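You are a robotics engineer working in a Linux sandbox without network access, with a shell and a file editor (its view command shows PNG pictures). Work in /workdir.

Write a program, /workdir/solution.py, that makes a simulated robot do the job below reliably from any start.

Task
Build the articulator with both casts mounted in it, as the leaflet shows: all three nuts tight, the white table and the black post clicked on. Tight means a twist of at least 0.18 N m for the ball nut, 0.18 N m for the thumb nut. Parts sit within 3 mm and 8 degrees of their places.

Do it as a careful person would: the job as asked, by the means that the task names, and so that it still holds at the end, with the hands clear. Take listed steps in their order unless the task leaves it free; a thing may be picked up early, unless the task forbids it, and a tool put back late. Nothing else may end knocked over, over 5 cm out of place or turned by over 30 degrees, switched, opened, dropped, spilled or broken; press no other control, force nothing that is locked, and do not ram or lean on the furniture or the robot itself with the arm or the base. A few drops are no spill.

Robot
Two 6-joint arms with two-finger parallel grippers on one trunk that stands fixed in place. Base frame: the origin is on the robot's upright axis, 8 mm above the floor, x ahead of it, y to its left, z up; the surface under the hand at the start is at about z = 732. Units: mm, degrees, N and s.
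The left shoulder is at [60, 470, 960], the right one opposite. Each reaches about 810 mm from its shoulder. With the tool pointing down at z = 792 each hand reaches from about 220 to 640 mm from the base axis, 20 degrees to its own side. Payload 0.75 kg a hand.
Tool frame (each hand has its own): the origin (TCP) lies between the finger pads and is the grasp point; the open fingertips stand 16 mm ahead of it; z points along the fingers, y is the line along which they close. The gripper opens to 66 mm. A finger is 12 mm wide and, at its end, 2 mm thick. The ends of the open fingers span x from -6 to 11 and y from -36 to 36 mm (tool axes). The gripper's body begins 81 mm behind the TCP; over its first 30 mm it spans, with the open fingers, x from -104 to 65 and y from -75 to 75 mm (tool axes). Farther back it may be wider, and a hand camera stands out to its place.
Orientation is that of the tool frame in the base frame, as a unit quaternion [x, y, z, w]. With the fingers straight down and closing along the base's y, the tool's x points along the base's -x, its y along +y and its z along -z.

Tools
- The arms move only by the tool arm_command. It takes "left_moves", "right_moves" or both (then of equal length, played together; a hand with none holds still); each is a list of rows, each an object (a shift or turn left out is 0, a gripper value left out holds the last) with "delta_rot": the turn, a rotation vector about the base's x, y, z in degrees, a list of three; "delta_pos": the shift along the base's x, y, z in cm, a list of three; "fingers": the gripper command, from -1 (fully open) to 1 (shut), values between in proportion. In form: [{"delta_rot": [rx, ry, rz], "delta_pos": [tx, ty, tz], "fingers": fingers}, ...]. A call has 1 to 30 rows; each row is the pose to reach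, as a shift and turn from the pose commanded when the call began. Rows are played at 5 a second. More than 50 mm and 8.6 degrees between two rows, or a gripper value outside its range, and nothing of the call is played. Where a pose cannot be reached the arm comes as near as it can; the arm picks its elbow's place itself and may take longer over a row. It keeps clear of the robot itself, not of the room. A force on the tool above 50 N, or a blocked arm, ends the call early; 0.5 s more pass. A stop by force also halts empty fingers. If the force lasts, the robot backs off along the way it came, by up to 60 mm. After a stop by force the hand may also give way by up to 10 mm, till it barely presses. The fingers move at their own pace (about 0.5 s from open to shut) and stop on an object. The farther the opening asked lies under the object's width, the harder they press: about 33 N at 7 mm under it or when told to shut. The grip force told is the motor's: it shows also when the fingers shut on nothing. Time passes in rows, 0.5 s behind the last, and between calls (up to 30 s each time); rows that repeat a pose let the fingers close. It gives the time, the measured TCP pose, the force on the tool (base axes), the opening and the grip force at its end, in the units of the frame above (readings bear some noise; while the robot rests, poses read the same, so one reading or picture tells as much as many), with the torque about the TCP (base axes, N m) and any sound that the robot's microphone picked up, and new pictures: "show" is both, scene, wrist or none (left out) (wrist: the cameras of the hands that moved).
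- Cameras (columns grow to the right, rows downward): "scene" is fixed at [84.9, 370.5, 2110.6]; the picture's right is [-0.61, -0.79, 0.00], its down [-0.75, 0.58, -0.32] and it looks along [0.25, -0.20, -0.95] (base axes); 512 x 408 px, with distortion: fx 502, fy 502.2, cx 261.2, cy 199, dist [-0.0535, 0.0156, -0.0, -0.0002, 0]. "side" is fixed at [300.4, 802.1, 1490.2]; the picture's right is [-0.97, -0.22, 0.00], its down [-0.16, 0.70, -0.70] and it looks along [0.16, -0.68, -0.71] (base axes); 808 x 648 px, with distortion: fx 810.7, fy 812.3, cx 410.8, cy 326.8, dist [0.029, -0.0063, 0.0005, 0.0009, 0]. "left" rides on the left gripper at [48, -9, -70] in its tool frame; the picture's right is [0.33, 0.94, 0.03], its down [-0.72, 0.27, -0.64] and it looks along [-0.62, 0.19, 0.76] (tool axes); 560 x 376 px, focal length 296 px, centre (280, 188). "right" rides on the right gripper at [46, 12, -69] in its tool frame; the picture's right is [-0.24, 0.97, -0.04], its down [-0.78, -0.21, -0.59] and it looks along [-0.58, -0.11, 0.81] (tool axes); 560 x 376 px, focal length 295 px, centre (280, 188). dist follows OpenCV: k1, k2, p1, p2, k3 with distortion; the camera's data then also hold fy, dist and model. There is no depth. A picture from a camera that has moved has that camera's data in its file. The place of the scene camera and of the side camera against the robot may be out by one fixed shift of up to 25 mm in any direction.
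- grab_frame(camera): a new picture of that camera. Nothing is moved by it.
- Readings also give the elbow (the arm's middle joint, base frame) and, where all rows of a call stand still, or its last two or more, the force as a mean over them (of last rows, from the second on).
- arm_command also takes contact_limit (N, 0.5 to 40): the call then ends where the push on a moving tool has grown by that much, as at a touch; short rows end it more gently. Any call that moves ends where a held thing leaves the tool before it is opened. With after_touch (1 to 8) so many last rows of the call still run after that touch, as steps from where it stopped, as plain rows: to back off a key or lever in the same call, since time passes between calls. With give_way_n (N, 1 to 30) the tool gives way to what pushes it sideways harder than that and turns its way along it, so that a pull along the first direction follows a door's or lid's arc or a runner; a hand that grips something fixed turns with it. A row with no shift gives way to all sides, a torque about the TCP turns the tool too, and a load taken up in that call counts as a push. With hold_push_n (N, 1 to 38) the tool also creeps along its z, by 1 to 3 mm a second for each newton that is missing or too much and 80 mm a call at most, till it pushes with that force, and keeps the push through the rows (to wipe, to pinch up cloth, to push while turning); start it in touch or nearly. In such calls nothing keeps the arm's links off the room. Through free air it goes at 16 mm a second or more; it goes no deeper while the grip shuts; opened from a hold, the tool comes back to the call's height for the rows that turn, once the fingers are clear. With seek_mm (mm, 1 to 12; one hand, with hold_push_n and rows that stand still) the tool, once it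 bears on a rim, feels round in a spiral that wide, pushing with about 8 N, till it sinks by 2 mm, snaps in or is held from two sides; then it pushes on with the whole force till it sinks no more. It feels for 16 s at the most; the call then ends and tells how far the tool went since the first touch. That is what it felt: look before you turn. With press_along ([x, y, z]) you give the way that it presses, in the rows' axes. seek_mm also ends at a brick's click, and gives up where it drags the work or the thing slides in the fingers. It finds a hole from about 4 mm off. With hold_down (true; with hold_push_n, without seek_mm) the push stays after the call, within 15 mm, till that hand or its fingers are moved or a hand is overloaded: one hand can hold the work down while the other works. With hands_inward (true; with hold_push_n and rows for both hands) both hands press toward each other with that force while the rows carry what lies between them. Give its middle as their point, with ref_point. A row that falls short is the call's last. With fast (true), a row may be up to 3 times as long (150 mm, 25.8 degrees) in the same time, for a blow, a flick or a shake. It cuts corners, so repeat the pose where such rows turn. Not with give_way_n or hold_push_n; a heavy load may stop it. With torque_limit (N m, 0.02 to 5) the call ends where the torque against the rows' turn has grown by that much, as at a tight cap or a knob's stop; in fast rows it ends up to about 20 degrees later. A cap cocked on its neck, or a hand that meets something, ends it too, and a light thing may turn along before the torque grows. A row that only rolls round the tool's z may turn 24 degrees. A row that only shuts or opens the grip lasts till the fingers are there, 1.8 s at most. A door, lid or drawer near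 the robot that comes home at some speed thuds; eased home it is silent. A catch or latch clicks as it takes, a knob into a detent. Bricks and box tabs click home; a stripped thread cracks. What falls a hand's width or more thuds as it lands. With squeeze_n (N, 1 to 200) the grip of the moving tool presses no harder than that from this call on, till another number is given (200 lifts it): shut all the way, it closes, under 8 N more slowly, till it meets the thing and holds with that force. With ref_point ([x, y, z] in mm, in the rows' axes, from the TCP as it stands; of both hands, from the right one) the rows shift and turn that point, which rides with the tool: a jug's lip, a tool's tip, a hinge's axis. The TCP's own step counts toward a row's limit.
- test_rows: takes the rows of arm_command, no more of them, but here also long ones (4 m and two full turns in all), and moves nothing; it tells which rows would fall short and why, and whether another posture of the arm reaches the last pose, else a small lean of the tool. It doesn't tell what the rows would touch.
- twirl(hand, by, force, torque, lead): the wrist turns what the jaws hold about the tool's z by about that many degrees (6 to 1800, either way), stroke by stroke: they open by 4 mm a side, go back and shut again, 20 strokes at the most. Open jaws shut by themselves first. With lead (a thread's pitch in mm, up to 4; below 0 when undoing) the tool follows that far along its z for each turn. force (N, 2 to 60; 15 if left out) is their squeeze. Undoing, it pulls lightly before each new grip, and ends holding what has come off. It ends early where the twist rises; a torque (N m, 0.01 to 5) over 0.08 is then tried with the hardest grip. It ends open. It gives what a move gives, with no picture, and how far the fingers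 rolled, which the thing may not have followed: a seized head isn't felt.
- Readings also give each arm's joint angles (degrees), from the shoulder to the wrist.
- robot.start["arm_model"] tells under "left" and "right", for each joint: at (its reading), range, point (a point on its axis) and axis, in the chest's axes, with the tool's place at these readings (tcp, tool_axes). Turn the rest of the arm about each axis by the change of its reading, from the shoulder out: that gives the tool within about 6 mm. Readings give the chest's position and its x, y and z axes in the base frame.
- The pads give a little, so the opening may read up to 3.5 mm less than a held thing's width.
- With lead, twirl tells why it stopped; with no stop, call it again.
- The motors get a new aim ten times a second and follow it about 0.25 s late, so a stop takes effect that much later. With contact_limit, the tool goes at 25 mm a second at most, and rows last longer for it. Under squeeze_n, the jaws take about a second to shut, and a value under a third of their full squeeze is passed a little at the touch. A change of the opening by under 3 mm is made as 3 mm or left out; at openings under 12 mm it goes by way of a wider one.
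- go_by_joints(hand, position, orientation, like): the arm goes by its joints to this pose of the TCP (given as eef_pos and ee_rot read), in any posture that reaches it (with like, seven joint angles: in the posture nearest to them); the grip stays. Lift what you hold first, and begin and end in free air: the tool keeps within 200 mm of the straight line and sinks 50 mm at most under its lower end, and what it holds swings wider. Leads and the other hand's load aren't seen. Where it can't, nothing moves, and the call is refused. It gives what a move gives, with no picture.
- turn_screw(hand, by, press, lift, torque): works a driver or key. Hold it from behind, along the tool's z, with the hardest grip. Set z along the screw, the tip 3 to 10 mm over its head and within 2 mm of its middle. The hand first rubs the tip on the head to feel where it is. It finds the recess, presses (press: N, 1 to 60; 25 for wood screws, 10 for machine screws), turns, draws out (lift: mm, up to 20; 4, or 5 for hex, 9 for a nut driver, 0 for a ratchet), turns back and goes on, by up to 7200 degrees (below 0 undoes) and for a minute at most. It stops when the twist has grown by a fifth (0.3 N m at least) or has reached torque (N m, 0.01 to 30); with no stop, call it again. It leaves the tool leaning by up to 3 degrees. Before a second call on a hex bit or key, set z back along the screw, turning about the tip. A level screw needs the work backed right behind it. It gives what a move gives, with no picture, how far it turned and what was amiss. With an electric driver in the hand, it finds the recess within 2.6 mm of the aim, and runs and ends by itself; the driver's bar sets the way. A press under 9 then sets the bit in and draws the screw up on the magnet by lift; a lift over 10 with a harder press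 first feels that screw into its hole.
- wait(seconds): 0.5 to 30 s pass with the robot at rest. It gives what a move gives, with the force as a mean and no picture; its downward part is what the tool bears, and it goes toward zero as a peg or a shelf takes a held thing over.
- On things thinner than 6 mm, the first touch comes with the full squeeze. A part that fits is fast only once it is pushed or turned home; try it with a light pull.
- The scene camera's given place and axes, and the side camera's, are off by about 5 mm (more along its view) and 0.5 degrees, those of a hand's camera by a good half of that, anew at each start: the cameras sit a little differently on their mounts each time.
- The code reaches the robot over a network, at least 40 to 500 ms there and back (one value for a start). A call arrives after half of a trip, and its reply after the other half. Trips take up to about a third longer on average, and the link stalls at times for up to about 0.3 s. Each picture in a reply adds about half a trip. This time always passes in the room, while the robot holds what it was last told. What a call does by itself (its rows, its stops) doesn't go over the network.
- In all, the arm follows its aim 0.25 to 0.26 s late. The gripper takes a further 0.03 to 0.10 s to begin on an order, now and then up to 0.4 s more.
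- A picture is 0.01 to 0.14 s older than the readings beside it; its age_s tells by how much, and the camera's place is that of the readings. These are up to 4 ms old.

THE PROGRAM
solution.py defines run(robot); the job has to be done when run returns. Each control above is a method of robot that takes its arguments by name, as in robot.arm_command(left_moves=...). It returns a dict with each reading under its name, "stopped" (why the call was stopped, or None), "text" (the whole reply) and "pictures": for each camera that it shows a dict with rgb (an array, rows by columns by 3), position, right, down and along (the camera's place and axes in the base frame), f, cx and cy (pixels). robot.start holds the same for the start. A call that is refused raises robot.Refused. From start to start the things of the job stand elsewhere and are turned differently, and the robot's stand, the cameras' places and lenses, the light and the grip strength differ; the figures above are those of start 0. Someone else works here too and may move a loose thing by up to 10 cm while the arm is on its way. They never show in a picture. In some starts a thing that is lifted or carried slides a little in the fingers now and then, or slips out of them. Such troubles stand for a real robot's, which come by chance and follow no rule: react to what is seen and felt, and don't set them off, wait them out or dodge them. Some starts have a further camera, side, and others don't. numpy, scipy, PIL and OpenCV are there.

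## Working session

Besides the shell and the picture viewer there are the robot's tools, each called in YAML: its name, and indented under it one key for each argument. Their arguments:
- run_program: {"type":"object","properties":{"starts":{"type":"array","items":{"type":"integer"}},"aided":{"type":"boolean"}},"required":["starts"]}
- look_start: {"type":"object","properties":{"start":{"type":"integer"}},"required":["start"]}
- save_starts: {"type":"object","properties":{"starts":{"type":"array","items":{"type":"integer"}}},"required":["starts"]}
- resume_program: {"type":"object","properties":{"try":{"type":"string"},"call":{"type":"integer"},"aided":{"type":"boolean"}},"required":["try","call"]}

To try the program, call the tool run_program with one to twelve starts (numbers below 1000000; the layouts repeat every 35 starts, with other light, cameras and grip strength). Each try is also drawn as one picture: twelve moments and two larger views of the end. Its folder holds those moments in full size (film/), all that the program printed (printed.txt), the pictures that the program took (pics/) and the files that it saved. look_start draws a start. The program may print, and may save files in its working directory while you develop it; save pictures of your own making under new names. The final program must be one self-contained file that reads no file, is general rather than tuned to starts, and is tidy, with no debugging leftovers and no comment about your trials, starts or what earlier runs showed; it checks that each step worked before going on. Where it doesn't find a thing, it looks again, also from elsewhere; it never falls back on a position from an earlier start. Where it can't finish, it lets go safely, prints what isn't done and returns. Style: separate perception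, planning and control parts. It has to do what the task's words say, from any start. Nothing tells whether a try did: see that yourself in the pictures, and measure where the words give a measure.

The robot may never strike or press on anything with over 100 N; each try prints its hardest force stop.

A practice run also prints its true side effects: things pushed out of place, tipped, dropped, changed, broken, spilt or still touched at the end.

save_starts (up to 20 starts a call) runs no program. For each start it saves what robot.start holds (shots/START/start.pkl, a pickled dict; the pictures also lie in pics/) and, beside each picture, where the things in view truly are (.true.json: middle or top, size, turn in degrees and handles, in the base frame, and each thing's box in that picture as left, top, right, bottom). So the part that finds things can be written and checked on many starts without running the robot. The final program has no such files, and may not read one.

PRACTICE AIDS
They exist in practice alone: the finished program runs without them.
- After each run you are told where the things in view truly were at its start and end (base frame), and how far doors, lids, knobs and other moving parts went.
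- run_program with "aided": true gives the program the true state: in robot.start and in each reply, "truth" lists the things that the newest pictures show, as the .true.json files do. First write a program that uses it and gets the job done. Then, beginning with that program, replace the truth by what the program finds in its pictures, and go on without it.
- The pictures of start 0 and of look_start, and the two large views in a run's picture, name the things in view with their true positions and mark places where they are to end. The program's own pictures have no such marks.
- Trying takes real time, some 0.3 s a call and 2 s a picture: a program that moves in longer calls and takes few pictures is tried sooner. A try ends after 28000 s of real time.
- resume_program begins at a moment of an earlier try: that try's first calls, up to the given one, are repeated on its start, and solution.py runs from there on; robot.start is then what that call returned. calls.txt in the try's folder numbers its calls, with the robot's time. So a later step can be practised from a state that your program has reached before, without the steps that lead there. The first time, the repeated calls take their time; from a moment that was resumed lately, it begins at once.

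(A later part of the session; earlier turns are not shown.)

```bash
cd /workdir && cat src/7_plan.py
```

```text
# ======================================================================================
# Planning
# ======================================================================================

@dataclass
class Step:
    """A line of the leaflet: a part goes to its seat, which it meets `entry` mm before it is down."""

    kind: Kind
    seat: tuple  # in the frame's axes
    entry: float
    fastening: str = ""
    guide: Kind = FRAME  # the part that it has to be lined up with


STEPS = (Step(COLUMN, (-53.4, 54.4, 16.0), 84.0), Step(COLUMN, (53.4, 54.4, 16.0), 84.0),
         Step(CROSS_BAR, (0.0, 54.4, 81.6), 18.0),
         Step(BALL_NUT, (-53.4, 54.4, 91.7), 8.0, "screw"), Step(BALL_NUT, (53.4, 54.4, 91.7), 8.0, "screw"),
         Step(BLACK_PLATE, (0.0, 0.0, 13.3), 5.0), Step(TABLE, (0.0, -54.6, 13.3), 7.0, "click"),
         Step(YELLOW_CAST, (0.0, 0.0, 22.9), 6.0), Step(WAX, (0.0, 0.0, 57.0), 4.0), Step(BLUE_CAST, (0.0, 0.0, 63.0), 4.0),
         Step(RED_PLATE, (0.0, 0.0, 100.0), 7.0, guide=BLUE_CAST), Step(ARM, (0.0, 0.0, 109.0), 20.0, guide=RED_PLATE),
         Step(THUMB_NUT, (0.0, 0.0, 118.6), 10.0, "screw", ARM), Step(POST, (0.0, 54.4, 121.4), 9.0, "click", ARM),
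         Step(PIN, (0.0, -54.4, 26.5), 94.0, guide=ARM))


@dataclass
class Hold:
    """How an upright part is taken: over what width, with the fingertips how far up its sides."""

    width: float
    tips: float
    top: float  # where the sides end
    yaws: tuple = tuple(range(0, 360, 15))
    spots: tuple = ((0.0, 0.0),)  # the best first
    tilts: tuple = (0,)


SLANTS = (0, -5, 5, -10, 10, -14, 14, -18, 18, -24, 24, -30, 30, -36, 36)
HOLDS = {FRAME: Hold(41.8, 3.0, 13.3, (90, 270), ((0, -33), (0, -43))),
         COLUMN: Hold(19.4, 45.0, 65.0),
         CROSS_BAR: Hold(21.4, 1.5, 9.6, (0, 180), ((0, 0), (-19, 0), (19, 0), (-30, 0), (30, 0)), SLANTS),
         BALL_NUT: Hold(25.0, 2.0, 9.3),
         BLACK_PLATE: Hold(52.0, 2.0, 9.6),
         TABLE: Hold(29.0, 3.0, 12.5),
         YELLOW_CAST: Hold(47.8, 12.0, 22.3, (0, 180), ((0, 0.6),), SLANTS[:9]),
         WAX: Hold(46.0, 1.0, 8.6, (0, 180), ((0, 0.6),), SLANTS[:7]),
         BLUE_CAST: Hold(47.4, 22.0, 36.0, (0, 180), tilts=SLANTS[:9]),
         RED_PLATE: Hold(52.0, 2.0, 9.2),
         ARM: Hold(27.0, 1.5, 9.6, (90, 270), ((0, 22), (0, 5), (0, -12)), SLANTS[:9]),
         THUMB_NUT: Hold(25.0, 5.0, 14.4),
         POST: Hold(13.2, 14.0, 26.6),
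         PIN: Hold(14.0, 98.0, 109.0)}
LEANS = (0, -8, 8, -15, 15, -22, 22, -30, 30, 38, 45, 49)
NUT_PAD = np.array([2.2, 0.0, 17.0])  # the point of the fingertips that lies on the axis of a nut

JOINT_RANGE = np.array([[-110, -45, 27, -125, 18, -168], [110, 68, 168, 125, 123, 168]])
JOINT_EASE = np.array([[-90, -30, 45, -70, 35, -150], [90, 60, 150, 70, 110, 150]])
OTHER = {"left": "right", "right": "left"}
RELAY_COST = 12.0  # of putting a part down on the way and taking it anew


def strain(joints):
    """A cost that grows toward the joints' stops, the stretched elbow and the straight wrist."""
    beyond = np.maximum(*[(joints - ease) / (limit - ease) for ease, limit in zip(JOINT_EASE, JOINT_RANGE)]).clip(0)
    return np.where(beyond < 1, 3 * beyond ** 2, np.inf).sum(axis=-1)


@cache
def gripper_balls(opening):
    """Balls that fill the fingers, the gripper's body, its two cameras and the wrist: x, y, z and radius."""
    balls = [(0, y, -103, 27) for y in range(-57, 58, 19)] + [(0, 0, z, 45) for z in (-135, -165, -200)]
    balls += [(47, y, -78, 20) for y in (-10, 10)] + [(35, 0, -102, 27), (-45, 0, -114, 27), (-82, 0, -108, 32)]
    for z in (16, 14, 11, 7, 2, -4, -11, -19, -28, -37, -46, -57, -68, -78):
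        back, front, inner, outer = (np.interp(-z, (-17, 16, 45, 80), edge) for edge in
                                     ((-1.8, -12, -21, -26), (8.2, 14, 25, 14), (0.1, 3.2, 6, 8), (1.7, 16, 31, 25)))
        radius = min((outer - inner) / 2, 6.0)
        balls += [(x, side * (opening / 2 + y), z, radius) for x in np.linspace(back + radius, front - radius, 4)
                  for y in {inner + radius, outer - radius} for side in (-1, 1)]
    return np.array(balls, float)


def upright(place):
    return place[2, 2] > 0.8


def twins(kind):
    """The turns about its z that leave a part as it is."""
    return np.array([pose(rot_z(yaw)) for yaw in range(0, 360, kind.period or 15)])


@dataclass
class Grasp:
    tool: np.ndarray  # in the part's axes
    width: float
    cost: float

    @property
    def opening(self):
        return min(round(self.width) + 15, FULL_OPENING)


@cache
def upright_grasps(kind, scale):
    """The ways to take an upright part, leaning about the line that the fingers close along or tilting across it."""
    hold, result = HOLDS[kind], []
    for spot, yaw, lean, tilt in product(hold.spots, hold.yaws, LEANS, hold.tilts):
        rotation, slant = pointing_down(yaw, lean) @ rot_x(tilt), abs(np.sin(np.radians(tilt)))
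        tips = hold.tips + 5 * abs(rotation[2, 0]) + np.clip(hold.top - 3 - hold.tips - slant * hold.width / 2, 0, 20 * slant)
        depth = max(0.0, min(6.0, (hold.top - tips) / 2))
        tip = scale * np.array([*spot, tips]) - depth * rotation[:, 2] * (1, 1, 0) / rotation[2, 2]
        grasp = Grasp(pose(rotation, tip - rotation @ FINGERTIP), scale * hold.width,
                      (lean / 26) ** 2 + (tilt / 8) ** 2 + np.linalg.norm(np.subtract(spot, hold.spots[0])) / 20)
        body = gripper_balls(grasp.opening)
        body = body[body[:, 2] < -30]
        if min((solid.distance(carry(grasp.tool, body[:, :3])) - body[:, 3]).min() for solid in kind.shape.solids) > 3:
            result.append(grasp)
    return result


@dataclass
class Leg:
    """One hand takes a part and puts it at a place, turned there to one of its twins."""

    cost: float = np.inf
    side: str = None
    grasp: Grasp = None
    place: np.ndarray = None
    twin: np.ndarray = None


class Obstacles:
    """What a hand has to keep clear of, with the parts at given places."""

    def __init__(self, bench, layout, solids=()):
        self.bench, self.solids, self.known = bench, [*bench.solids, *solids], {}
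        self.bodies = [(part.shape, invert(bench.world.sized(place))) for part, place in layout.items()]

    def gaps(self, points, radii, far):
        """How far balls stay from each of the obstacles that are near them."""
        heights = np.where(radii > 8, self.bench.read(self.bench.broad_heights, points), self.bench.read(self.bench.heights, points))
        gaps = [(points[:, 2] - radii - heights - self.bench.world.bench_height).min()]
        gaps += [(solid.distance(points) - radii).min() for solid in self.solids]
        for shape, back in self.bodies:
            local = carry(back, points)
            near = np.all((local > shape.bounds[0] - far - radii[:, None]) & (local < shape.bounds[1] + far + radii[:, None]), axis=1)
            if near.any():
                gaps.append(min((solid.distance(local[near]) - radii[near]).min() for solid in shape.solids))
        return np.array(gaps)

    def crowding(self, tool, opening):
        """A cost that grows as a hand that comes down to a pose nears something beside it."""
        key = np.rint(tool * (100, 100, 100, 1)).astype(int).tobytes(), opening
            balls = gripper_balls(opening)
            points, large = carry(tool, balls[:, :3]), balls[:, 3] > 8
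            gaps = self.gaps(np.vstack([points + 3 * UP, points[large] + 30 * UP]), np.append(balls[:, 3], balls[large, 3]), 12)
            self.known[key] = np.inf if gaps.min() < -9 else np.sum((5 - gaps).clip(0) ** 2 / 3 + (12 - gaps).clip(0) / 16)


class Planner:
    """Chooses grasps, relays, the place to build at and the ways through the air."""

    def __init__(self, world, bench):
        self.world, self.bench = world, bench

    def layout(self, without=None):
        return {part: part.place() for part in self.world.parts if part is not without}

    # ---- Grasps ----

    def grasps(self, kind, place):
        """The ways to take a part that lies at a place."""
        if not upright(place):
            return self.odd_grasps(kind, place)
        return upright_grasps(kind, round(self.world.scale, 2))

    def odd_grasps(self, kind, place):
        """The ways to take a part that lies on its side or on its head: across its main body."""
        body = max(kind.shape.solids, key=lambda solid: solid.hull.volume)
        corners = self.world.scale * body.corners @ place[:3, :3].T
        above = self.world.scale * (body.centre - kind.shape.corners) @ place[2, :3]
        along = heading(place[:3, 2] if abs(place[2, 2]) < 0.8 else place[:3, 0])
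        result = []
        for turn in range(0, 360, 15 if abs(place[2, 2]) > 0.8 and not kind.period else 90):
            width = np.ptp(corners @ rot_z(along + turn)[:, 1])
            for lean, tilt in product(LEANS, SLANTS[:11] if width < FULL_OPENING - 6 else ()):
                rotation = place[:3, :3].T @ pointing_down(along + turn, lean) @ rot_x(tilt)
                depth = np.clip((above.max() - 1.5 - 5 * abs(np.sin(np.radians(lean)))) / np.cos(np.radians(lean)), 2.5, 5.0)
                tool = pose(rotation, self.world.scale * body.centre - rotation @ (FINGERTIP - depth * UP))
                result.append(Grasp(tool, width, (lean / 45) ** 2 + (tilt / 7) ** 2))
        return result

    def leg(self, part, start, place, obstacles, sides=SHOULDER, step=None):
        """The best way to take a part from one place to another in one go."""
        grasps = self.grasps(part.kind, start)
        if step and (step.fastening == "screw" or step.kind is POST):
            grasps = [grasp for grasp in grasps if grasp.tool[2, 2] < -0.999]
        tools, turns = np.array([grasp.tool for grasp in grasps]).reshape(-1, 4, 4), twins(part.kind)
        own = np.array([grasp.cost for grasp in grasps]) * (2 if step else 1)
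        picks, puts, best = start @ tools, (place @ turns)[:, None] @ tools, Leg()
        for side in sides:
            hand = self.world.hands[side]
            costs = own + strain(hand.joints_for(picks)) + np.where(puts[..., 2, 2] < -0.64, 0, np.inf)
            some = np.nonzero(costs < np.inf)
            costs[some] += np.maximum(*[strain(hand.joints_for(shift(z=rise) @ puts[some]))
                                        for rise in (0, step.entry + 10 if step else 10)])
            for turn, index in zip(*np.unravel_index(np.argsort(costs, axis=None), costs.shape)):
                cost, grasp = costs[turn, index], grasps[index]
                if cost >= best.cost - 1.5:
                    break
                cost += obstacles.crowding(picks[index], grasp.opening)
                if cost < best.cost:
                    cost += obstacles.crowding(puts[turn, index], round(grasp.width) + 6)
                if cost < best.cost:
                    best = Leg(cost, side, grasp, place, turns[turn])
        return best

    def relay_spots(self, part, layout):
        """Bare spots of the bench that lie well for both hands or for one."""
        spots, room = self.bench.spots, self.bench.room(layout) - np.hypot(*part.shape.corners[:, :2].T).max()
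        reaches = [np.abs(np.linalg.norm(spots[..., :2] - shoulder[:2], axis=-1) - 470) for shoulder in SHOULDER.values()]
        costs, result = np.where(room > 10, 1.5 * (65 - room).clip(0), np.inf), []
        for reach in [np.maximum(*reaches)] * 4 + [reach + 0.2 * np.maximum(*reaches) for reach in reaches] * 2:
            cell = np.unravel_index(np.argmin(costs + reach), costs.shape)
            if costs[cell] < np.inf:
                result.append(spots[cell] + self.world.bench_height * UP)
                costs[np.linalg.norm(spots - spots[cell], axis=-1) < 55] = np.inf
        return result

    def way(self, part, start, seat, obstacles, sides, step, spots, relays):
        """The first leg of the best way to a seat with so many relays at most, and that way's whole cost."""
        first = self.leg(part, start, seat, obstacles, sides, step) if upright(start) else Leg()
        least, stops = first.cost, []
        if relays and start[2, 2] > -0.8:
            stops += [rot_z(yaw) for yaw in range(0, part.kind.period or 1, 30)]
        if relays > 1:
            stops += [rot_z(yaw) @ rot_x(-90) for yaw in range(0, 360, 45)]
        for rotation, spot in product(stops, spots):
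            if least < RELAY_COST * (1 if upright(rotation) else 2) + 4:
                break
            leg = self.leg(part, start, resting(part.shape, rotation, spot, self.world.scale), obstacles)
            if leg.cost + RELAY_COST < least:
                rest = self.way(part, leg.place, seat, obstacles, sides, step, [spot], 0 if upright(rotation) else 1)[1]
                if leg.cost + RELAY_COST + rest < least:
                    first, least = leg, leg.cost + RELAY_COST + rest
        return first, least

    def next_leg(self, part, seat, sides=SHOULDER, step=None):
        layout, start = self.layout(part), part.place()
        return self.way(part, start, seat, Obstacles(self.bench, layout), sides, step, self.relay_spots(part, layout),
                        1 if upright(start) else 2)

    # ---- Pressing ----

    def poke(self, sides, point, obstacles, lean_cost):
        """The cost, hand and tool pose with which shut fingertips press best on a point."""
        yaws, leans = np.array(list(product(range(0, 360, 15), (0, -8, 8, -16, 16, -24, 24, -32, 32)))).T
        tools = np.array([pose(rotation, point + 5 * abs(rotation[2, 0]) * UP - rotation @ FINGERTIP)
                          for rotation in map(pointing_down, yaws, leans)])
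        best = np.inf, None, None
        for side in sides:
            costs = lean_cost * (leans / 16) ** 2 + strain(self.world.hands[side].joints_for(tools))
            for index in np.argsort(costs):
                if costs[index] >= best[0] - 1.0:
                    break
                best = min(best, (costs[index] + obstacles.crowding(tools[index], 0), side, tools[index]), key=lambda way: way[0])
        return best

    def sweep(self, side, seat):
        """The room that a hand and its forearm take up while they turn a nut."""
        x, y, z = seat[:3, 3]
        joints = chain(side, inverse(side, pose(pointing_down(0), (x, y, z + 25))))[1]
        forearm = Solid(*[ring(60, joint[2] + rise, *joint[:2], 8) for joint in joints[2:4] for rise in (-55, 55)])
        return [forearm, drum(95, z + 65, z + 170, x, y, 12), drum(122, z + 100, z + 190, x, y, 12)]

    def brace(self, side, frame, seat, layout):
        """How the other hand holds the frame down while this one turns a nut."""
        point = carry(self.world.sized(frame), np.array([0.0, -36.0, 13.3]))
        return self.poke([OTHER[side]], point, Obstacles(self.bench, layout, self.sweep(side, seat)), 0.3)

    def screwing_sides(self, step, frame, layout):
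        """The hands that can turn a step's nut, each with its cost."""
        seat, costs = self.seat(step, frame), {}
        for side, hand in self.world.hands.items():
            outward = pointing_down(heading(seat[:3, 3] - SHOULDER[side]))
            cost = 4 * strain(hand.joints_for(pose(outward, seat[:3, 3] + 45 * UP)))
            if cost < np.inf and step.kind is BALL_NUT:
                cost += self.brace(side, frame, seat, layout)[0]
            if cost < 20:
                costs[side] = cost
        return {side: cost for side, cost in costs.items() if cost < min(costs.values()) + 5}

    # ---- The place to build at ----

    def seat(self, step, frame):
        return frame @ shift(*self.world.scale * np.array(step.seat))

    def building_cost(self, frame, steps, limit):
        """What the steps would cost with the frame at a place, counted only up to a limit."""
        base = self.world.part(FRAME)
        layout = {part: frame @ part.local if part.parent is base else part.place() for part in self.world.parts}
        layout[base], total = frame, 0.0
        loose = [part for part in layout if part.parent is self.world.bench]
        for step in steps:
            seat = self.seat(step, frame)
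            sides = self.screwing_sides(step, frame, layout) if step.fastening == "screw" else dict.fromkeys(SHOULDER, 0)
            part = next(part for part in loose if part.kind is step.kind)
            start, obstacles = layout.pop(part), Obstacles(self.bench, layout)
            cost = self.leg(part, start, seat, obstacles, sides, step).cost if upright(start) else np.inf
            if cost > RELAY_COST + 2:
                cost = min(cost, RELAY_COST + 2 + self.leg(part, shift(z=60) @ seat, seat, obstacles, sides, step).cost)
            total += cost + min(sides.values(), default=np.inf)
            if total >= limit:
                return np.inf
            loose.remove(part)
            layout[part] = seat
        return total

    def site(self, steps):
        """Where the frame should stand for the steps that are left, or None if it stands well."""
        frame = self.world.part(FRAME)
        layout = self.layout(frame)
        room, spots = self.bench.room(layout), self.bench.spots[::4, ::4].reshape(-1, 3) + self.world.bench_height * UP
        spots = spots[(spots[:, 0] < 560) & (np.abs(spots[:, 1]) < 330) & (self.bench.read(room, spots) > 35)]
        nuts = np.array([step.seat for step in STEPS if step.fastening == "screw"])
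        options = []
        for yaw in range(0, 360, 15):
            margin = self.bench.read(room, spots[:, None] + self.world.scale * frame.shape.points[::12] @ rot_z(yaw).T).min(axis=1)
            reaches = np.array([np.linalg.norm((spots[:, None] + nuts @ rot_z(yaw).T - shoulder)[..., :2], axis=-1)
                                for shoulder in SHOULDER.values()])
            costs = 3 * (reaches.min(axis=0).max(axis=1) - 525).clip(0) + reaches[..., -1].max(axis=0).clip(545)
            costs += np.where(margin > 8, 1.5 * (35 - margin).clip(0), np.inf)
            for _ in range(3):
                options.append((costs.min(), pose(rot_z(yaw), spots[costs.argmin()])))
                costs[np.linalg.norm(spots - spots[costs.argmin()], axis=1) < 50] = np.inf
        best, least = None, self.building_cost(frame.place(), steps, np.inf) - RELAY_COST
        obstacles = Obstacles(self.bench, layout)
        for rank, (rough, place) in enumerate(sorted(options, key=lambda option: option[0])):
            if rough == np.inf or rank > 24 and least < np.inf:
                break
            cost = min(self.leg(frame, frame.place(), place, obstacles).cost,
                       2 * RELAY_COST + self.leg(frame, place, place, obstacles).cost)
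            cost += self.building_cost(place, steps, least - cost) if cost < least else 0
            if cost < least:
                best, least = place, cost
        self.least = least
        return best

    # ---- Ways through the air ----

    def flight(self, side, start, goal, load=None, solids=()):
        """The postures that take a hand up, across above all that is in the way, and down."""
        hand, balls = self.world.hands[side], gripper_balls(FULL_OPENING)
        if load:
            corners = carry(self.world.sized(load.local), load.shape.points[::max(1, len(load.shape.points) // 80)])
            balls = np.vstack([balls, np.column_stack([corners, np.full(len(corners), 4.0)])])
        obstacles = Obstacles(self.bench, self.layout(load), solids)

        def span(tool):
            return tool[:3, 3] - WRIST_TO_TOOL * tool[:3, 2] - SHOULDER[side]

        def lifted(tool, share, cruise, reach):
            rise = max(0.0, self.world.bench_height + cruise - (carry(tool, balls[:, :3])[:, 2] - balls[:, 3]).min())
            reach += max(0.0, np.linalg.norm(span(tool)) - reach) * (1 - share ** 2)
            x, y, z = span(tool) + share * rise * UP
            inward = max(0.0, 1 - np.sqrt(reach ** 2 - z ** 2) / np.hypot(x, y))
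            return np.clip(hand.joints_for(shift(-inward * x, -inward * y, share * rise) @ tool), *JOINT_RANGE)

        best = -np.inf, None
        for cruise, reach in ((85, 590), (125, 585), (160, 575), (195, 565), (230, 540), (270, 520)):
            up, down = ([lifted(tool, share, cruise, reach) for share in (0.3, 0.65, 1.0)] for tool in (start, goal))
            count = int(np.abs((down[-1] - up[-1]) / (4.5, 6, 8, 8, 8, 8)).max()) + 2
            across = [lifted(hand.tool_at(joints), 1.0, cruise, reach) for joints in np.linspace(up[-1], down[-1], count)]
            gap = min(obstacles.gaps(carry(hand.tool_at(joints), balls[:, :3]), balls[:, 3], 25).min() for joints in across)
            if gap > best[0]:
                best = gap, [*up, *across[1:-1], *down[::-1], hand.joints_for(goal)]
            if gap > 22:
                break
        path = best[1]
        return [joints for joints, after in zip(path, path[1:]) if np.abs(after - joints).max() > 0.3] + path[-1:]

    def viewpoints(self, side, target, distance):
        """Tool poses from which the camera sees a point clear of the fingers, the easiest first."""
        hand, obstacles, options = self.world.hands[side], Obstacles(self.bench, self.layout()), []
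        sight = hand.camera.local[:3, 3] + distance * unit(np.array([22.0, 0.0, 17.0]) - hand.camera.local[:3, 3])
        for yaw, lean in product(range(0, 360, 30), (-25, -12, 0, 15, 30)):
            tool = pose(pointing_down(yaw, lean), target - pointing_down(yaw, lean) @ sight)
            cost = strain(hand.joints_for(tool)) + ((lean + 12) / 25) ** 2
            if cost < np.inf and obstacles.crowding(shift(z=-25) @ tool, FULL_OPENING) < 1:
                options.append((cost, tool))
        return sorted(options, key=lambda option: option[0])
```

```bash
cd /workdir && cat dev/tp.py dev/tf.py build.sh lg solution.py dev/ed.py
```

```text
from tf import *
def desc(leg,p):
    T=p.place()@leg.grasp.tool; tl=np.degrees(np.arcsin(T[2,1])); ln=np.degrees(np.arctan2(-T[2,0],-T[2,2]))
    return f"{leg.side[0]}{ln:.0f}"+(f"t{tl:.0f}" if abs(tl)>1 else '')+(f"({leg.cost:.0f})" if leg.cost>6 else '')
for i in map(int,sys.argv[1:]):
    W,B=fake(i); P=Planner(W,B); F=W.part(FRAME); t=time.time(); site=P.site(STEPS); t1=time.time()-t; o=[]; im=mapim(W,B)
    def bring(p,seat,sides=SHOULDER,step=None):
        s=[]
        for k in range(4):
            leg,c=P.next_leg(p,seat,sides,step)
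            if not leg.side: s.append('FAIL'); break
            s.append(desc(leg,p)); p.local=invert(W.bench.place())@leg.place@leg.twin
            if leg.place is seat: break
        p.local=invert(W.bench.place())@seat; o.append(p.kind.name.split()[-1][:3].replace('cas',p.kind.name[:3]).replace('pla',p.kind.name[:3])+':'+'>'.join(s).replace('-0','0'))
    if site is not None: bring(F,site); im[B.footprints({F:site})>0]=(255,255,0)
    for st in STEPS:
        p=next(p for p in W.parts if p.kind is st.kind and p.parent is W.bench)
        bring(p,P.seat(st,F.place()),P.screwing_sides(st,F.place(),P.layout()) if st.fastening=='screw' else SHOULDER,st); W.belief.hand_over(p,F)
    print(i,f'{t1:.0f}s {time.time()-t-t1:.0f}s c{P.least:.0f}',F.place()[:2,3].round(),round(heading(F.place()[:3,0])),*o,flush=True); np.save(f'/tmp/im{i}',im)
from sol import *
import common,glob,pickle,time,sys
from common import grid,save
np.set_printoptions(precision=1,suppress=True,linewidth=250)
KIND={'articulator frame':FRAME,'upper arm':ARM,'cross bar':CROSS_BAR,'black mounting plate':BLACK_PLATE,'red mounting plate':RED_PLATE,'wax bite':WAX,'yellow mounted cast':YELLOW_CAST,'blue mounted cast':BLUE_CAST,'pin table':TABLE,'thumb nut':THUMB_NUT,'ball nut':BALL_NUT,'column':COLUMN,'prop post':POST,'incisal pin':PIN}
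import copyreg,sol
def kind_of(n): return next(k for k in KIT if k.name==n)
def shape_of(n): return kind_of(n).shape
sol.kind_of=kind_of; sol.shape_of=shape_of; kind_of.__module__=shape_of.__module__='sol'
copyreg.pickle(Kind,lambda k:(kind_of,(k.name,))); copyreg.pickle(Shape,lambda s:(shape_of,(next(k.name for k in KIT if k.shape is s),)))
STARTS=[2,3,5,7,9,12,19,20,21,25,28,31]
def load(i,run='*'):
    st,L=pickle.load(open(sorted(glob.glob(f'/workdir/runs/{run}_start{i}/survey.pkl'))[-1],'rb'))
    return st,[Shot(h,View(p),q,w,o) for h,p,q,w,o in L]
def errors(W,T):
    o=[]; A=np.array([carry(W.sized(p.place()),p.shape.centre) for p in W.parts if p.kind is not STAND]); B=np.array([min((t['centre'] for t in T),key=lambda t:np.linalg.norm(t-c)) for c in A]); g=np.linalg.norm(A-B-np.median(A-B,0),axis=1)<8; A,B=A[g],B[g]; R=Rotation.align_vectors(B-B.mean(0),A-A.mean(0))[0].as_matrix(); G=pose(R,B.mean(0)-R@A.mean(0)); o.append(str((A-B).mean(0)))
    for p in W.kit:
        if not p.parent: o.append(f'MISSING {p.kind.name}'); continue
        if p.kind is STAND: continue
        P=G@p.place(); c=carry(W.sized(P),p.shape.centre); t=min((t for t in T if KIND[t['name']] is p.kind),key=lambda t:np.linalg.norm(t['centre']-c))
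        d=c-t['centre']; dy=wrap(heading(P[:3,2])-t['yaw']) if p.kind is POST else wrap(heading(P[:3,0])-t['yaw'],p.kind.period) if p.kind.period else 0
        tl=angle_between(P[:3,2],UP)-t.get('tilt',0)
        if np.linalg.norm(d)>2.5 or abs(dy)>4 or abs(tl)>4: o.append(f'{p.kind.name} {d} {dy:.0f} {tl:.0f}')
    return o
def det(i):
    st,shots=load(i); W=World(st); F=Finder(W)
    for s in shots: W.see_fingers(s)
    F.learn_bench_colour(shots); F.find_kit(shots); return W,F,shots
if __name__=='__main__':
  for i in [int(a) for a in sys.argv[1:]] or STARTS:
    t=time.time(); W,F,shots=det(i); print(i,round(time.time()-t),round(W.scale,3),errors(W,common.truth(i%35)),np.array([getattr(p,'ev',0) for p in W.kit]),flush=True)
def crops(W,shots,c,parts=(),r=45,k=2):
    o=[]
    for s in shots:
        h=W.recall(s); p=carry(invert(h.camera.place()),np.array(c,float)); u=s.view.project(p)
        if p[2]<30 or not s.view.contains(u) or hidden(p[None],h.finger_screens())[0]: continue
        im=cv2.resize(cv2.getRectSubPix(s.view.image.astype(np.uint8),(2*r,2*r),tuple(u)),None,fx=k,fy=k,interpolation=cv2.INTER_CUBIC)
        for q in parts:
            if q.parent:
                for v in ((Contour(s.view,q.shape,W.belief.relation(h.camera,q)[0],W.scale).pixels-u+r)*k).astype(int):
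                    if 0<=v.min() and v.max()<2*r*k: im[v[1],v[0]]=(255,0,255)
        o.append(im)
    return (o+[np.zeros((2*r*k,2*r*k,3),np.uint8)]*8)[:8]
def mapim(W,B):
    im=np.dstack([np.clip(B.heights*1.2+60*(B.heights>0),0,255),B.bare*110,B.bare*0]).astype(np.uint8)
    im[B.footprints({p:p.place() for p in W.parts})>0]=(90,90,255)
    for s in B.solids[1:]: im[B.draw([s.corners])>0]|=np.uint8((0,128,200))
    return im[::-1,::-1].copy()

def fake(i):
    """world from truth, bench map from real survey if there is one"""
    import os
    T=common.truth(i); W=World(common.start(i)); z=np.median([t['centre'][2]-t['size'][2]/2 for t in T if 'plate' in t['name'] or 'cast' in t['name']]); W.bench.local=shift(z=z)
    W.belief.scale=max(next(t for t in T if t['name']=='cross bar')['size'])/129.8
    for t in T:
        k=KIND[t['name']]; p=next(p for p in W.kit if p.kind is k and not p.parent); h=t['centre'][2]-z-(6.7 if k is POST else t['size'][2]/2)
        p.parent=W.bench; p.local=resting(k.shape,rot_z(t['yaw'])@rot_y(90*(k is POST)),np.r_[t['centre'][:2],h*(h>3)],W.scale)
    B=BenchMap.__new__(BenchMap); B.world=W; B.spots=S=level_grid(WORK_AREA,B.STEP); st=common.start(i); V=[]
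    for c in ('scene','side'):
        p=st['pictures'][c]; R=np.array([p['right'],p['down'],p['along']]); K=np.array([[p['f'],0,p['cx']],[0,p.get('fy',p['f']),p['cy']],[0,0,1]])
        pr=lambda X:cv2.projectPoints((X-p['position'])@R.T,np.zeros(3),np.zeros(3),K,np.array(p['dist'],float))[0][:,0]
        import json
        J=json.load(open(glob.glob(f'/workdir/shots/{i}/pics/*{c}.true.json')[0]))['things']; key=[k for k in J[0] if 'box' in k][0]
        d=np.median([np.reshape(t[key],(2,2)).mean(0)-.5-pr(np.array([t['centre']],float))[0] for t in J if key in t],0)
        u=np.float32(pr(S.reshape(-1,3)+(0,0,z+4))+d).reshape(*S.shape[:2],2); v=View(p); im=v.read(v.image,u); ok=v.contains(u)
        b=np.median(colour_of(im[ok&(abs(S[...,0]-450)<130)&(im.max(2)>70)]),0); V.append([v.read(v.tint(n,b),u)*ok for n in (('bench','shade'),('teal',),('white','steel','floor'))])
    bare,teal,paper=np.max(V,0); bare=np.uint8(bare>.5)
    pin=W.part(PIN).local[:3,3]*(1,1,0); sd=W.part(STAND); sd.parent=W.bench
    sd.local=max((pose(rot_z(y),pin-rot_z(y)@(19.3,-71.6,0)) for y in range(-30,31)),key=lambda P:teal[B.footprints({sd:P})>0].mean())
    B.solids=[B.ROBOT_FOOT,*B.find_leaflet(bare,paper-.5-bare)]
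    per=[p for p in W.parts if p.kind in (WAX,CROSS_BAR,ARM)]; stg=cv2.dilate(B.footprints({p:p.place() for p in W.parts if p not in per}),disc(6))
    racks=cv2.morphologyEx(cv2.morphologyEx(np.uint8(teal>.5)&~stg,cv2.MORPH_OPEN,disc(1))|B.footprints({p:p.place() for p in per}),cv2.MORPH_CLOSE,disc(3))
    hull=B.draw([np.array([p.place()[:3,3] for p in W.parts if p.place()[0,3]<540])])
    B.bare=cv2.morphologyEx(bare|hull,cv2.MORPH_CLOSE,disc(6))&~racks; B.heights=np.float32(racks*RACK_HEIGHT); B.broad_heights=cv2.dilate(B.heights,disc(7)); return W,B
#!/bin/bash
cd /workdir && cat src/[0-9]*.py > dev/sol.py && python -c "import ast;ast.parse(open('dev/sol.py').read())"
cat $(ls -d /workdir/runs/* | tail -1)/log.txt | sed 's/\.0,/,/g; s/  */ /g' | cut -c1-${1:-220}
import sys; sys.path.insert(0,'/workdir/dev')
from exp import *
SURVEY=((290,60,935,-15,-18),(440,60,930,-60,0),(490,200,950,5,-5),(360,220,930,55,-12),(300,270,960,-80,-22),(520,400,940,-50,-10),(330,450,935,5,-22))
@safe
def run(robot):
    W=World(robot.start); A={h:Arm(robot,W.hands[h]) for h in W.hands}; A['left'].partner=A['right']; A['right'].partner=A['left']
    out=[]
    def go(a,G,**kw):
        q=a.joints_for(G); assert usable(q),q; n=int(max(np.linalg.norm(G[:3,3]-a.tool[:3,3])/40,np.linalg.norm(to_twist(invert(G)@a.tool)[3:])*57.3/7.5))+1
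        a.follow(list(np.linspace(a.joints,q,n+1)[1:]),**kw)
    def keep(a): out.append((a.side,a.reply['pictures'][a.side],a.joints,a.ways,a.opening))
    for a in A.values(): keep(a)
    go(A['right'],pose(pointing_down(0),(300,-500,1000)))
    for h,m in (('left',1),('right',-1)):
        for x,y,z,yaw,lean in SURVEY[::m]:
            go(A[h],pose(pointing_down(m*yaw,lean),(x,m*y,z+10)),show='wrist',rest=3); keep(A[h])
    pickle.dump((robot.start,out),open('survey.pkl','wb'))
def sub(fn,*pairs):
    fn='/workdir/src/'+fn if '/' not in fn else fn
    s=open(fn).read()
    for a,b in pairs:
        assert s.count(a)==1,(fn,a,s.count(a)); s=s.replace(a,b)
    open(fn,'w').write(s)
def between(fn,a,b,new):
    fn='/workdir/src/'+fn; s=open(fn).read(); i=s.index(a); j=s.index(b,i+1) if b else len(s); open(fn,'w').write(s[:i]+new+s[j:])
```

```bash
cd /workdir && cat dev/exp.py dev/e_screw.py dev/e_tight.py dev/mock.py; cat dev/common.py dev/show.py
```

```text
from sol import *
import pickle
from PIL import Image
np.set_printoptions(precision=1,suppress=True,linewidth=250)
KIND={'articulator frame':FRAME,'upper arm':ARM,'cross bar':CROSS_BAR,'black mounting plate':BLACK_PLATE,'red mounting plate':RED_PLATE,'wax bite':WAX,'yellow mounted cast':YELLOW_CAST,'blue mounted cast':BLUE_CAST,'pin table':TABLE,'thumb nut':THUMB_NUT,'ball nut':BALL_NUT,'column':COLUMN,'prop post':POST,'incisal pin':PIN}
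DEG=np.array([1,1,1,57.3,57.3,57.3])
def log(*a): print(*a,file=open('log.txt','a'))
class X:
    def __init__(s,robot,truth):
        s.W=W=World(robot.start); s.A={h:Arm(robot,W.hands[h]) for h in W.hands}; s.n=0; s.P={}
        z=np.median([t['centre'][2]-t['size'][2]/2 for t in truth if 'plate' in t['name'] or 'cast' in t['name']]); W.belief.restart(W.bench,None,shift(z=z),spread((0,0,1),0))
        for t in truth:
            k=KIND[t['name']]; R=rot_z(t['yaw']); sd=spread((1,1,.02),(.02,.02,1)); c=k.shape.centre.copy(); c[2]=t['size'][2]/2
            if k is POST: R=R@rot_y(90); sd=spread((.3,1,1),(3,.5,.01))
            p=np.array(t['centre'])-R@c-(0,0,z)
            if p[2]<2: p[2]=0
            elif k is not POST: sd=spread(1,1)
            q=Part(W.belief,k,W.bench,pose(R,p),sd); W.parts.append(q); s.P.setdefault(k.name,[]).append(q)
        for A in s.A.values(): log('fing',W.see_fingers(A.shot()).quality)
    def dump(s,name='state.pkl'):
        r=s.A['left'].robot
        for A in s.A.values(): A.robot=None
        pickle.dump(s,open(name,'wb')); s.attach(r); log('DUMP',name,max(A.reply['time_s'] for A in s.A.values()))
    def attach(s,r):
        for A in s.A.values(): A.robot=r
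        return s
    def look(s,A,parts,tag=None):
        W=s.W; sh=A.shot(); out=''
        for p in parts:
            b=p.place(); f=W.see(sh,p); out+=f' {p.kind.name}:'+(f'q{f.quality:.2f} s{f.share:.2f} d{to_twist(invert(b)@p.place())*DEG}' if f else 'none')
        if tag:
            log(' look',s.n,tag,out); im=cv2.resize((255*(A.reply['pictures'][A.side]['rgb']/255.)**.7).astype(np.uint8),None,fx=2,fy=2,interpolation=cv2.INTER_CUBIC)
            for p in parts:
                c=Contour(sh.view,p.shape,W.belief.relation(A.hand.camera,p)[0],W.scale,W.screens(A.hand,p))
                for u in np.round(c.pixels*2+.5).astype(int): im[u[1]:u[1]+2,u[0]:u[0]+2]=(255,0,255)
            Image.fromarray(im).save(f'o{s.n:03d}_{tag}.png'); s.n+=1
        return sh
    def true(s,A,p):
        c=carry(s.W.sized(p.place()),p.shape.centre); T=[t for t in A.reply.get('truth',[]) if KIND.get(t['name']) and KIND[t['name']].name==p.kind.name]
        if T: t=min(T,key=lambda t:np.linalg.norm(t['centre']-c)); log('  true',p.kind.name,t['centre'],t['yaw'],t.get('tilt',0),'believed',c,round(heading(p.place()[:2,0]),1),round(angle_between(p.place()[:3,2],UP),1))
    def go(s,A,G,**kw):
        q=A.joints_for(G); n=int(max(np.linalg.norm(G[:3,3]-A.tool[:3,3])/40,np.linalg.norm(to_twist(invert(G)@A.tool)[3:])*57.3/7.5))+1
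        A.follow(list(np.linspace(A.joints,q,n+1)[1:]),**kw)
    def over(s,A,G,z=900,**kw):
        T=A.tool
        if T[2,3]<z: A.move(shift(z=z-T[2,3])@T,30,rest=0)
        s.go(A,shift(z=max(z-G[2,3],10))@G,rest=0,opening=kw.pop('opening',None)); A.move(G,25,**kw)
    def survey(s,A,L):
        for x,y,yaw,lean in L:
            c=[(abs(dy)/3+abs(dl),i,G) for i,(dy,dl) in enumerate(product(range(-60,61,15),range(-25,26,5))) for G in [viewing_pose(A.hand,np.array([x,y,735]),290,yaw+dy,lean+dl)] if usable(A.hand.joints_for(G)) and G[2,3]>890]
            if not c: log('skip',x,y,yaw); continue
            s.go(A,min(c)[2],show='wrist',rest=3); s.look(A,sorted(s.W.parts,key=lambda p:-np.ptp(p.shape.corners[:,0])))
        log('cal',A.side,A.hand.arm.errors[:6],round(s.W.scale,4),s.W.bench_height)
    def st(s,A,G,pt): return f"miss {A.miss(G,pt)} rot {to_twist(invert(G)@A.tool)[3:]*57.3} F {np.array(A.reply[A.side+'_ft_force'])} w {A.opening} g {A.reply[A.side+'_grip_force']} {A.reply.get('sound','')}"
    def grasp(s,p,at,yaw,lean,tip=(3.2,0,17)):
        R=pointing_down(yaw,lean); return pose(R,carry(s.W.sized(p.place()),np.array(at,float))-R@tip)
    def pick(s,A,p,at,yaw,lean,op,tip=(3.2,0,17),**kw):
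        g=lambda:s.grasp(p,at,yaw if not p.kind.period else yaw+heading(p.place()[:2,0]),lean,tip)
        s.over(A,shift(z=50)@g(),opening=op,show='wrist',rest=3); s.look(A,[p],'hover')
        A.move(shift(z=15)@g(),12,show='wrist'); s.look(A,[p],'near'); A.move(g(),5); A.settle(g(),FINGERTIP,1.,2); log(' at',s.st(A,g(),FINGERTIP))
        A.play([A.aim]*2,opening=0,show='wrist',**kw); log(' shut',s.st(A,g(),FINGERTIP))
        s.W.belief.hand_over(p,A.hand.tool); s.W.belief.loosen(p,spread((1,1,.2),(.7,.7,2))); s.look(A,[p],'shut'); s.true(A,p)
        A.move(shift(z=50)@A.tool,12,show='wrist'); s.W.belief.loosen(p,spread(.5,1)); s.look(A,[p],'lift'); s.true(A,p)
    def place(s,A,p,seat,enter,yaw=None,refs=(),z=930,stages=None):
        F=s.P['frame'][0]; pt=lambda:p.local[:3,3]
        def g(h):
            S=F.place()@pose(seat[:3,:3],seat[:3,3]*s.W.scale+(0,0,h))
            if yaw is not None: S=S@pose(rot_z(yaw+90-heading((S@invert(p.local))[:2,1])))
            return S@invert(p.local)
        s.over(A,g(enter+30),z,show='wrist',rest=3); s.W.belief.loosen(p,spread(.5,1)); s.look(A,[F,*refs,p],'above')
        A.move(g(enter+4),10,show='wrist'); s.look(A,[F,*refs,p],'close'); s.true(A,p); A.settle(g(enter+3),pt(),.6,4); log(' set',s.st(A,g(enter+3),pt()))
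        for h in stages or sorted({max(enter-7,-3),-3},reverse=True):
            A.move(g(h),3 if h>enter-8 else 8,free=False,show='wrist'); log(' down',h,s.st(A,g(0),pt())); s.true(A,p)
            if A.miss(g(h),pt())[2]>4.5: break
        s.look(A,[],'down'); return g
    def release(s,A,p,op):
        A.play([A.joints+A.lead(A.joints,np.zeros(6))]*2); A.play([A.aim]*2,opening=op); s.W.belief.hand_over(p,s.P['frame'][0]); s.W.belief.loosen(p,spread(1.5,2)); s.W.belief.loosen(s.P['frame'][0],spread((1,1,0),(0,0,1)))
        A.move(shift(z=50)@A.tool,12,show='wrist'); s.look(A,[s.P['frame'][0],p],'after'); s.true(A,p); log(' in frame',p.local[:3,3]/s.W.scale)
def truth(i):
    import common; return common.truth(i)
def extra(r): return r['text'].split('chest axes')[-1].split('\n',1)[-1].replace('\n',' | ')[:300] if r['text'].split('chest axes')[-1].strip().count('\n') else ''
def safe(f):
    def g(robot):
        try: f(robot)
        except Exception:
            import traceback; log(traceback.format_exc()[-900:]); print('CRASH')
    return g
import sys; sys.path.insert(0,'/workdir/dev')
from exp import *
def run(robot):
    x=pickle.load(open('/workdir/runs/014_start0/s2.pkl','rb')).attach(robot); A=x.A['left']; B=x.A['right']
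    n=x.P['ball nut'][0]; F=x.P['frame'][0]
    def rep(tag):
        r=A.reply; T={t['name']:t for t in r.get('truth',[]) if t['centre'][2]>770}
        log(tag,r['time_s'],'q',A.joints,'tip',carry(A.tool,np.array([0,0,17.])),'F',r['left_ft_force'],'T',r['left_torque'],'w',A.opening,r['stopped'],[(T[k]['centre'],T[k]['yaw'],T[k].get('tilt')) for k in ('ball nut','articulator frame') if k in T],r['text'].split('chest axes')[-1][60:400].replace('\n','|')[:200] if 'sound' in r['text'] or 'heard' in r['text'] else '')
    def roll(to,**kw):
        a=A.aim.copy(); a[5]=to; A.play([a,a],show='wrist',**kw)
    rep('start'); log(A.reply['text'])
    for k in range(3):
        for to in np.linspace(A.aim[5],165,4)[1:]:
            roll(to); rep('turn')
        x.look(A,[],'turned')
        if k==2: break
        pressed=A.aim.copy(); G=A.tool
        A.play([A.joints+A.lead(A.joints,np.zeros(6))]*2); A.play([A.aim]*2,opening=36,show='wrist'); rep('open')
        roll(-165); rep('back'); A.play([A.aim]*2,opening=0,show='wrist'); rep('shut')
        A.move(shift(z=-4)@A.tool,3,free=False,show='wrist'); rep('press')
    log(A.reply['text'])
    x.dump('s3.pkl')
import sys; sys.path.insert(0,'/workdir/dev')
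from exp import *
@safe
def run(robot):
    x=pickle.load(open('/workdir/runs/022_start0/t6.pkl','rb')).attach(robot); A=x.A['left']; B=x.A['right']; W=x.W
    n=x.P['ball nut'][0]; F=x.P['frame'][0]; tip=np.array([2.2,0,17.]); np.set_printoptions(precision=2)
    def rep(tag):
        r=A.reply; T={t['name']:t for t in r.get('truth',[]) if t['centre'][2]>770} if r.get('pictures') else {}
        log(tag,'tip',carry(A.tool,tip),'F',np.round(r['left_ft_force']),'T',r['left_torque'][2],'roll',round(A.joints[5]),'lag',round(A.aim[5]-A.joints[5],1),'w',A.opening,r['stopped'] or '',*[(*T[k]['centre'],T[k]['yaw'],T[k].get('tilt')) for k in ('ball nut','articulator frame') if k in T],extra(r),'B',r['right_eef_pos'],r['right_ft_force'])
    def neutral(a): return a.joints-a.SAG*a.weight_torques(a.joints)
    def spun(q,ang):
        T,P,_=chain('left',q); ax=unit(carry(T,tip)-P[3]); return inverse('left',shift(*P[3])@from_twist(np.r_[0,0,0,np.radians(ang)*ax])@shift(*-P[3])@T)
    A.play([A.aim]*2,opening=36)
    c=n.place()[:3,3].copy(); c[2]=W.bench_height+91.3+2.5; R=pointing_down(-37+150,.6); G=pose(R,c-R@tip)
    A.move(shift(z=8)@G); A.move(G,4); A.settle(G,tip,.7,3); A.play([A.aim]*2,opening=0,show='wrist'); rep('shut')
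    q=A.joints; A.play([(lambda p:p+A.thrust(p,0,tip))(spun(q,a)) for a in range(8,300,8)],torque_limit=.12,show='wrist'); B.take_reply(A.reply)
    for a in (A,B): log('reck',-a.strain()); a.aim=neutral(a)
    rep('stop')
    B.play([B.joints+B.thrust(B.joints,20,FINGERTIP)]*3); log(B.reply['right_ft_force'])
    q=A.joints
    for k in range(1,9):
        p=spun(q,6*k); A.play([p+A.thrust(p,0,tip)]*2,show='wrist'); rep('step')
        if A.reply['left_torque'][2]>.36: break
    A.play([neutral(A)]*2); A.play([A.aim]*2,opening=40,show='wrist'); rep('open'); A.move(shift(z=60)@A.tool,12)
    B.play([neutral(B)]*2); B.move(shift(z=30)@B.tool,10); x.dump('f.pkl')
    for a in (A,B):
        E=[]
        for k in range(10):
            a.move(shift(*np.random.default_rng(k).uniform(-8,8,2),5 if k%2 else -4)@a.tool,free=False)
            T=forward(a.side,a.aim); U=forward(a.side,neutral(a)-a.strain()); E.append(np.r_[U[:3,3]-T[:3,3],to_twist(invert(T)@U)[3:]*57.3])
        log(a.side,np.mean(E,0),np.std(E,0))
    x.dump('g.pkl')
# kinematic stand-in for crash checks
import sys,os,runpy,copy
from common import start
from sol import *
import sol
class Mock:
    class Refused(Exception): pass
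    def __init__(s,i):
        s.start=start(i); s.q={h:joint_reading(s.start,h) for h in SHOULDER}; s.C={h:shift(z=9)@forward(h,s.q[h]) for h in SHOULDER}; s.w={h:66. for h in SHOULDER}; s.n=s.rows=0; s.warn=set()
    def reply(s,hs=()):
        o=dict(s.start); o['stopped']=None; o['pictures']={h:dict(s.start['pictures'][h],rgb=s.start['pictures'][h]['rgb']*0) for h in hs}; s.n+=1
        for h in SHOULDER:
            q=inverse(h,shift(z=-9)@s.C[h]); assert q is not None; T=forward(h,q)
            if (q[1]>69 or q[2]<18 or q[4]>125 or abs(q[5])>174 or abs(q[3])>120 or q[4]<12) and s.n//8 not in s.warn: s.warn.add(s.n//8); print('LIMIT',s.n,h,q.round())
            o[h+'_eef_pos']=T[:3,3]; o[h+'_ee_rot']=Rotation.from_matrix(T[:3,:3]).as_quat(); o[h+'_gripper_width']=s.w[h]
            o[h+'_joint angles']=np.insert(q*((-1,1,1,-1,1,-1) if h=='left' else 1),2,0)
        return o
    def arm_command(s,show='none',**kw):
        hs=[h for h in SHOULDER if h+'_moves' in kw]
        for h in hs:
            M=[dict()]+kw[h+'_moves']; k=3 if kw.get('fast') else 1; assert len(M)<=31
            for a,b in zip(M,M[1:]):
                Rr=[Rotation.from_rotvec(r.get('delta_rot',[0,0,0]),degrees=True) for r in (a,b)]
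                assert np.degrees((Rr[0].inv()*Rr[1]).magnitude())<8.6*k and np.linalg.norm(np.subtract(a.get('delta_pos',0),b.get('delta_pos',0)))<5*k
            r=kw[h+'_moves'][-1]; C=s.C[h]; s.rows+=len(kw[h+'_moves'])
            s.C[h]=pose(Rotation.from_rotvec(r.get('delta_rot',[0,0,0]),degrees=True).as_matrix()@C[:3,:3],C[:3,3]+10*np.array(r.get('delta_pos',[0,0,0])))
            if 'fingers' in r: s.w[h]=max(33*(1-r['fingers']),15)
        return s.reply(hs if show!='none' else ())
    def twirl(s,**kw): return s.reply()
    def wait(s,**kw): return s.reply()
if __name__=='__main__':
    os.makedirs('/tmp/mock',exist_ok=True); os.chdir('/tmp/mock'); os.system('rm -f /tmp/mock/*'); m=Mock(int(sys.argv[1]))
    import exp
    at=exp.X.attach
    def attach(x,r):
        for h,A in x.A.items(): m.C[h]=forward(h,A.aim)
        return at(x,r)
    exp.X.attach=attach
    runpy.run_path('/workdir/solution.py')['run'](m); print('ok',m.n,m.rows)
import pickle, json, numpy as np, cv2, glob, os
from PIL import Image
def start(i): return pickle.load(open(f'/workdir/shots/{i}/start.pkl','rb'))
def truth(i):
    out={}
    for f in sorted(glob.glob(f'/workdir/shots/{i}/pics/*.true.json')):
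        for t in json.load(open(f))['things']:
            out[(t['name'],tuple(t['centre']))]=t
    return list(out.values())
def grid(ims,cols,scale=1.0,labels=None):
    ims=[cv2.resize(np.ascontiguousarray(i),None,fx=scale,fy=scale,interpolation=cv2.INTER_CUBIC if scale>1 else cv2.INTER_AREA) for i in ims]
    h=max(i.shape[0] for i in ims); w=max(i.shape[1] for i in ims)
    rows=(len(ims)+cols-1)//cols
    G=np.zeros((rows*h,cols*w,3),np.uint8)
    for k,i in enumerate(ims):
        if labels: cv2.putText(i,str(labels[k]),(4,16),cv2.FONT_HERSHEY_SIMPLEX,0.5,(255,255,0),1)
        G[k//cols*h:k//cols*h+i.shape[0],k%cols*w:k%cols*w+i.shape[1]]=i
    return G
def save(im,name): Image.fromarray(im).save('/workdir/view/'+name)
def pic(run,name):
    d=glob.glob(f'/workdir/runs/{run:03d}_*')[0] if isinstance(run,int) else run
    p=json.load(open(f'{d}/pics/{name}.json'))
    for k in('position','right','down','along'): p[k]=np.array(p[k])
    p['rgb']=np.array(Image.open(f'{d}/pics/{name}.png').convert('RGB')); p['name']=name
    return p
def names(run,pat='*'):
    d=glob.glob(f'/workdir/runs/{run:03d}_*')[0] if isinstance(run,int) else run
    return sorted((os.path.basename(f)[:-4] for f in glob.glob(f'{d}/pics/{pat}.png')),key=lambda n:int(n.split('_')[0]))
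np.set_printoptions(precision=2,suppress=True,linewidth=200)
from common import *
import sys
d=sorted(glob.glob('/workdir/runs/*'))[-1] if sys.argv[1]=='-' else glob.glob(f'/workdir/runs/{sys.argv[1]}*')[0]
fs=[glob.glob(f'{d}/o{int(n):03d}*')[0] for n in sys.argv[2:]]
save(grid([np.array(Image.open(f))[:560,200:920] for f in fs],3,.7,[os.path.basename(f) for f in fs]),'a.png')
```

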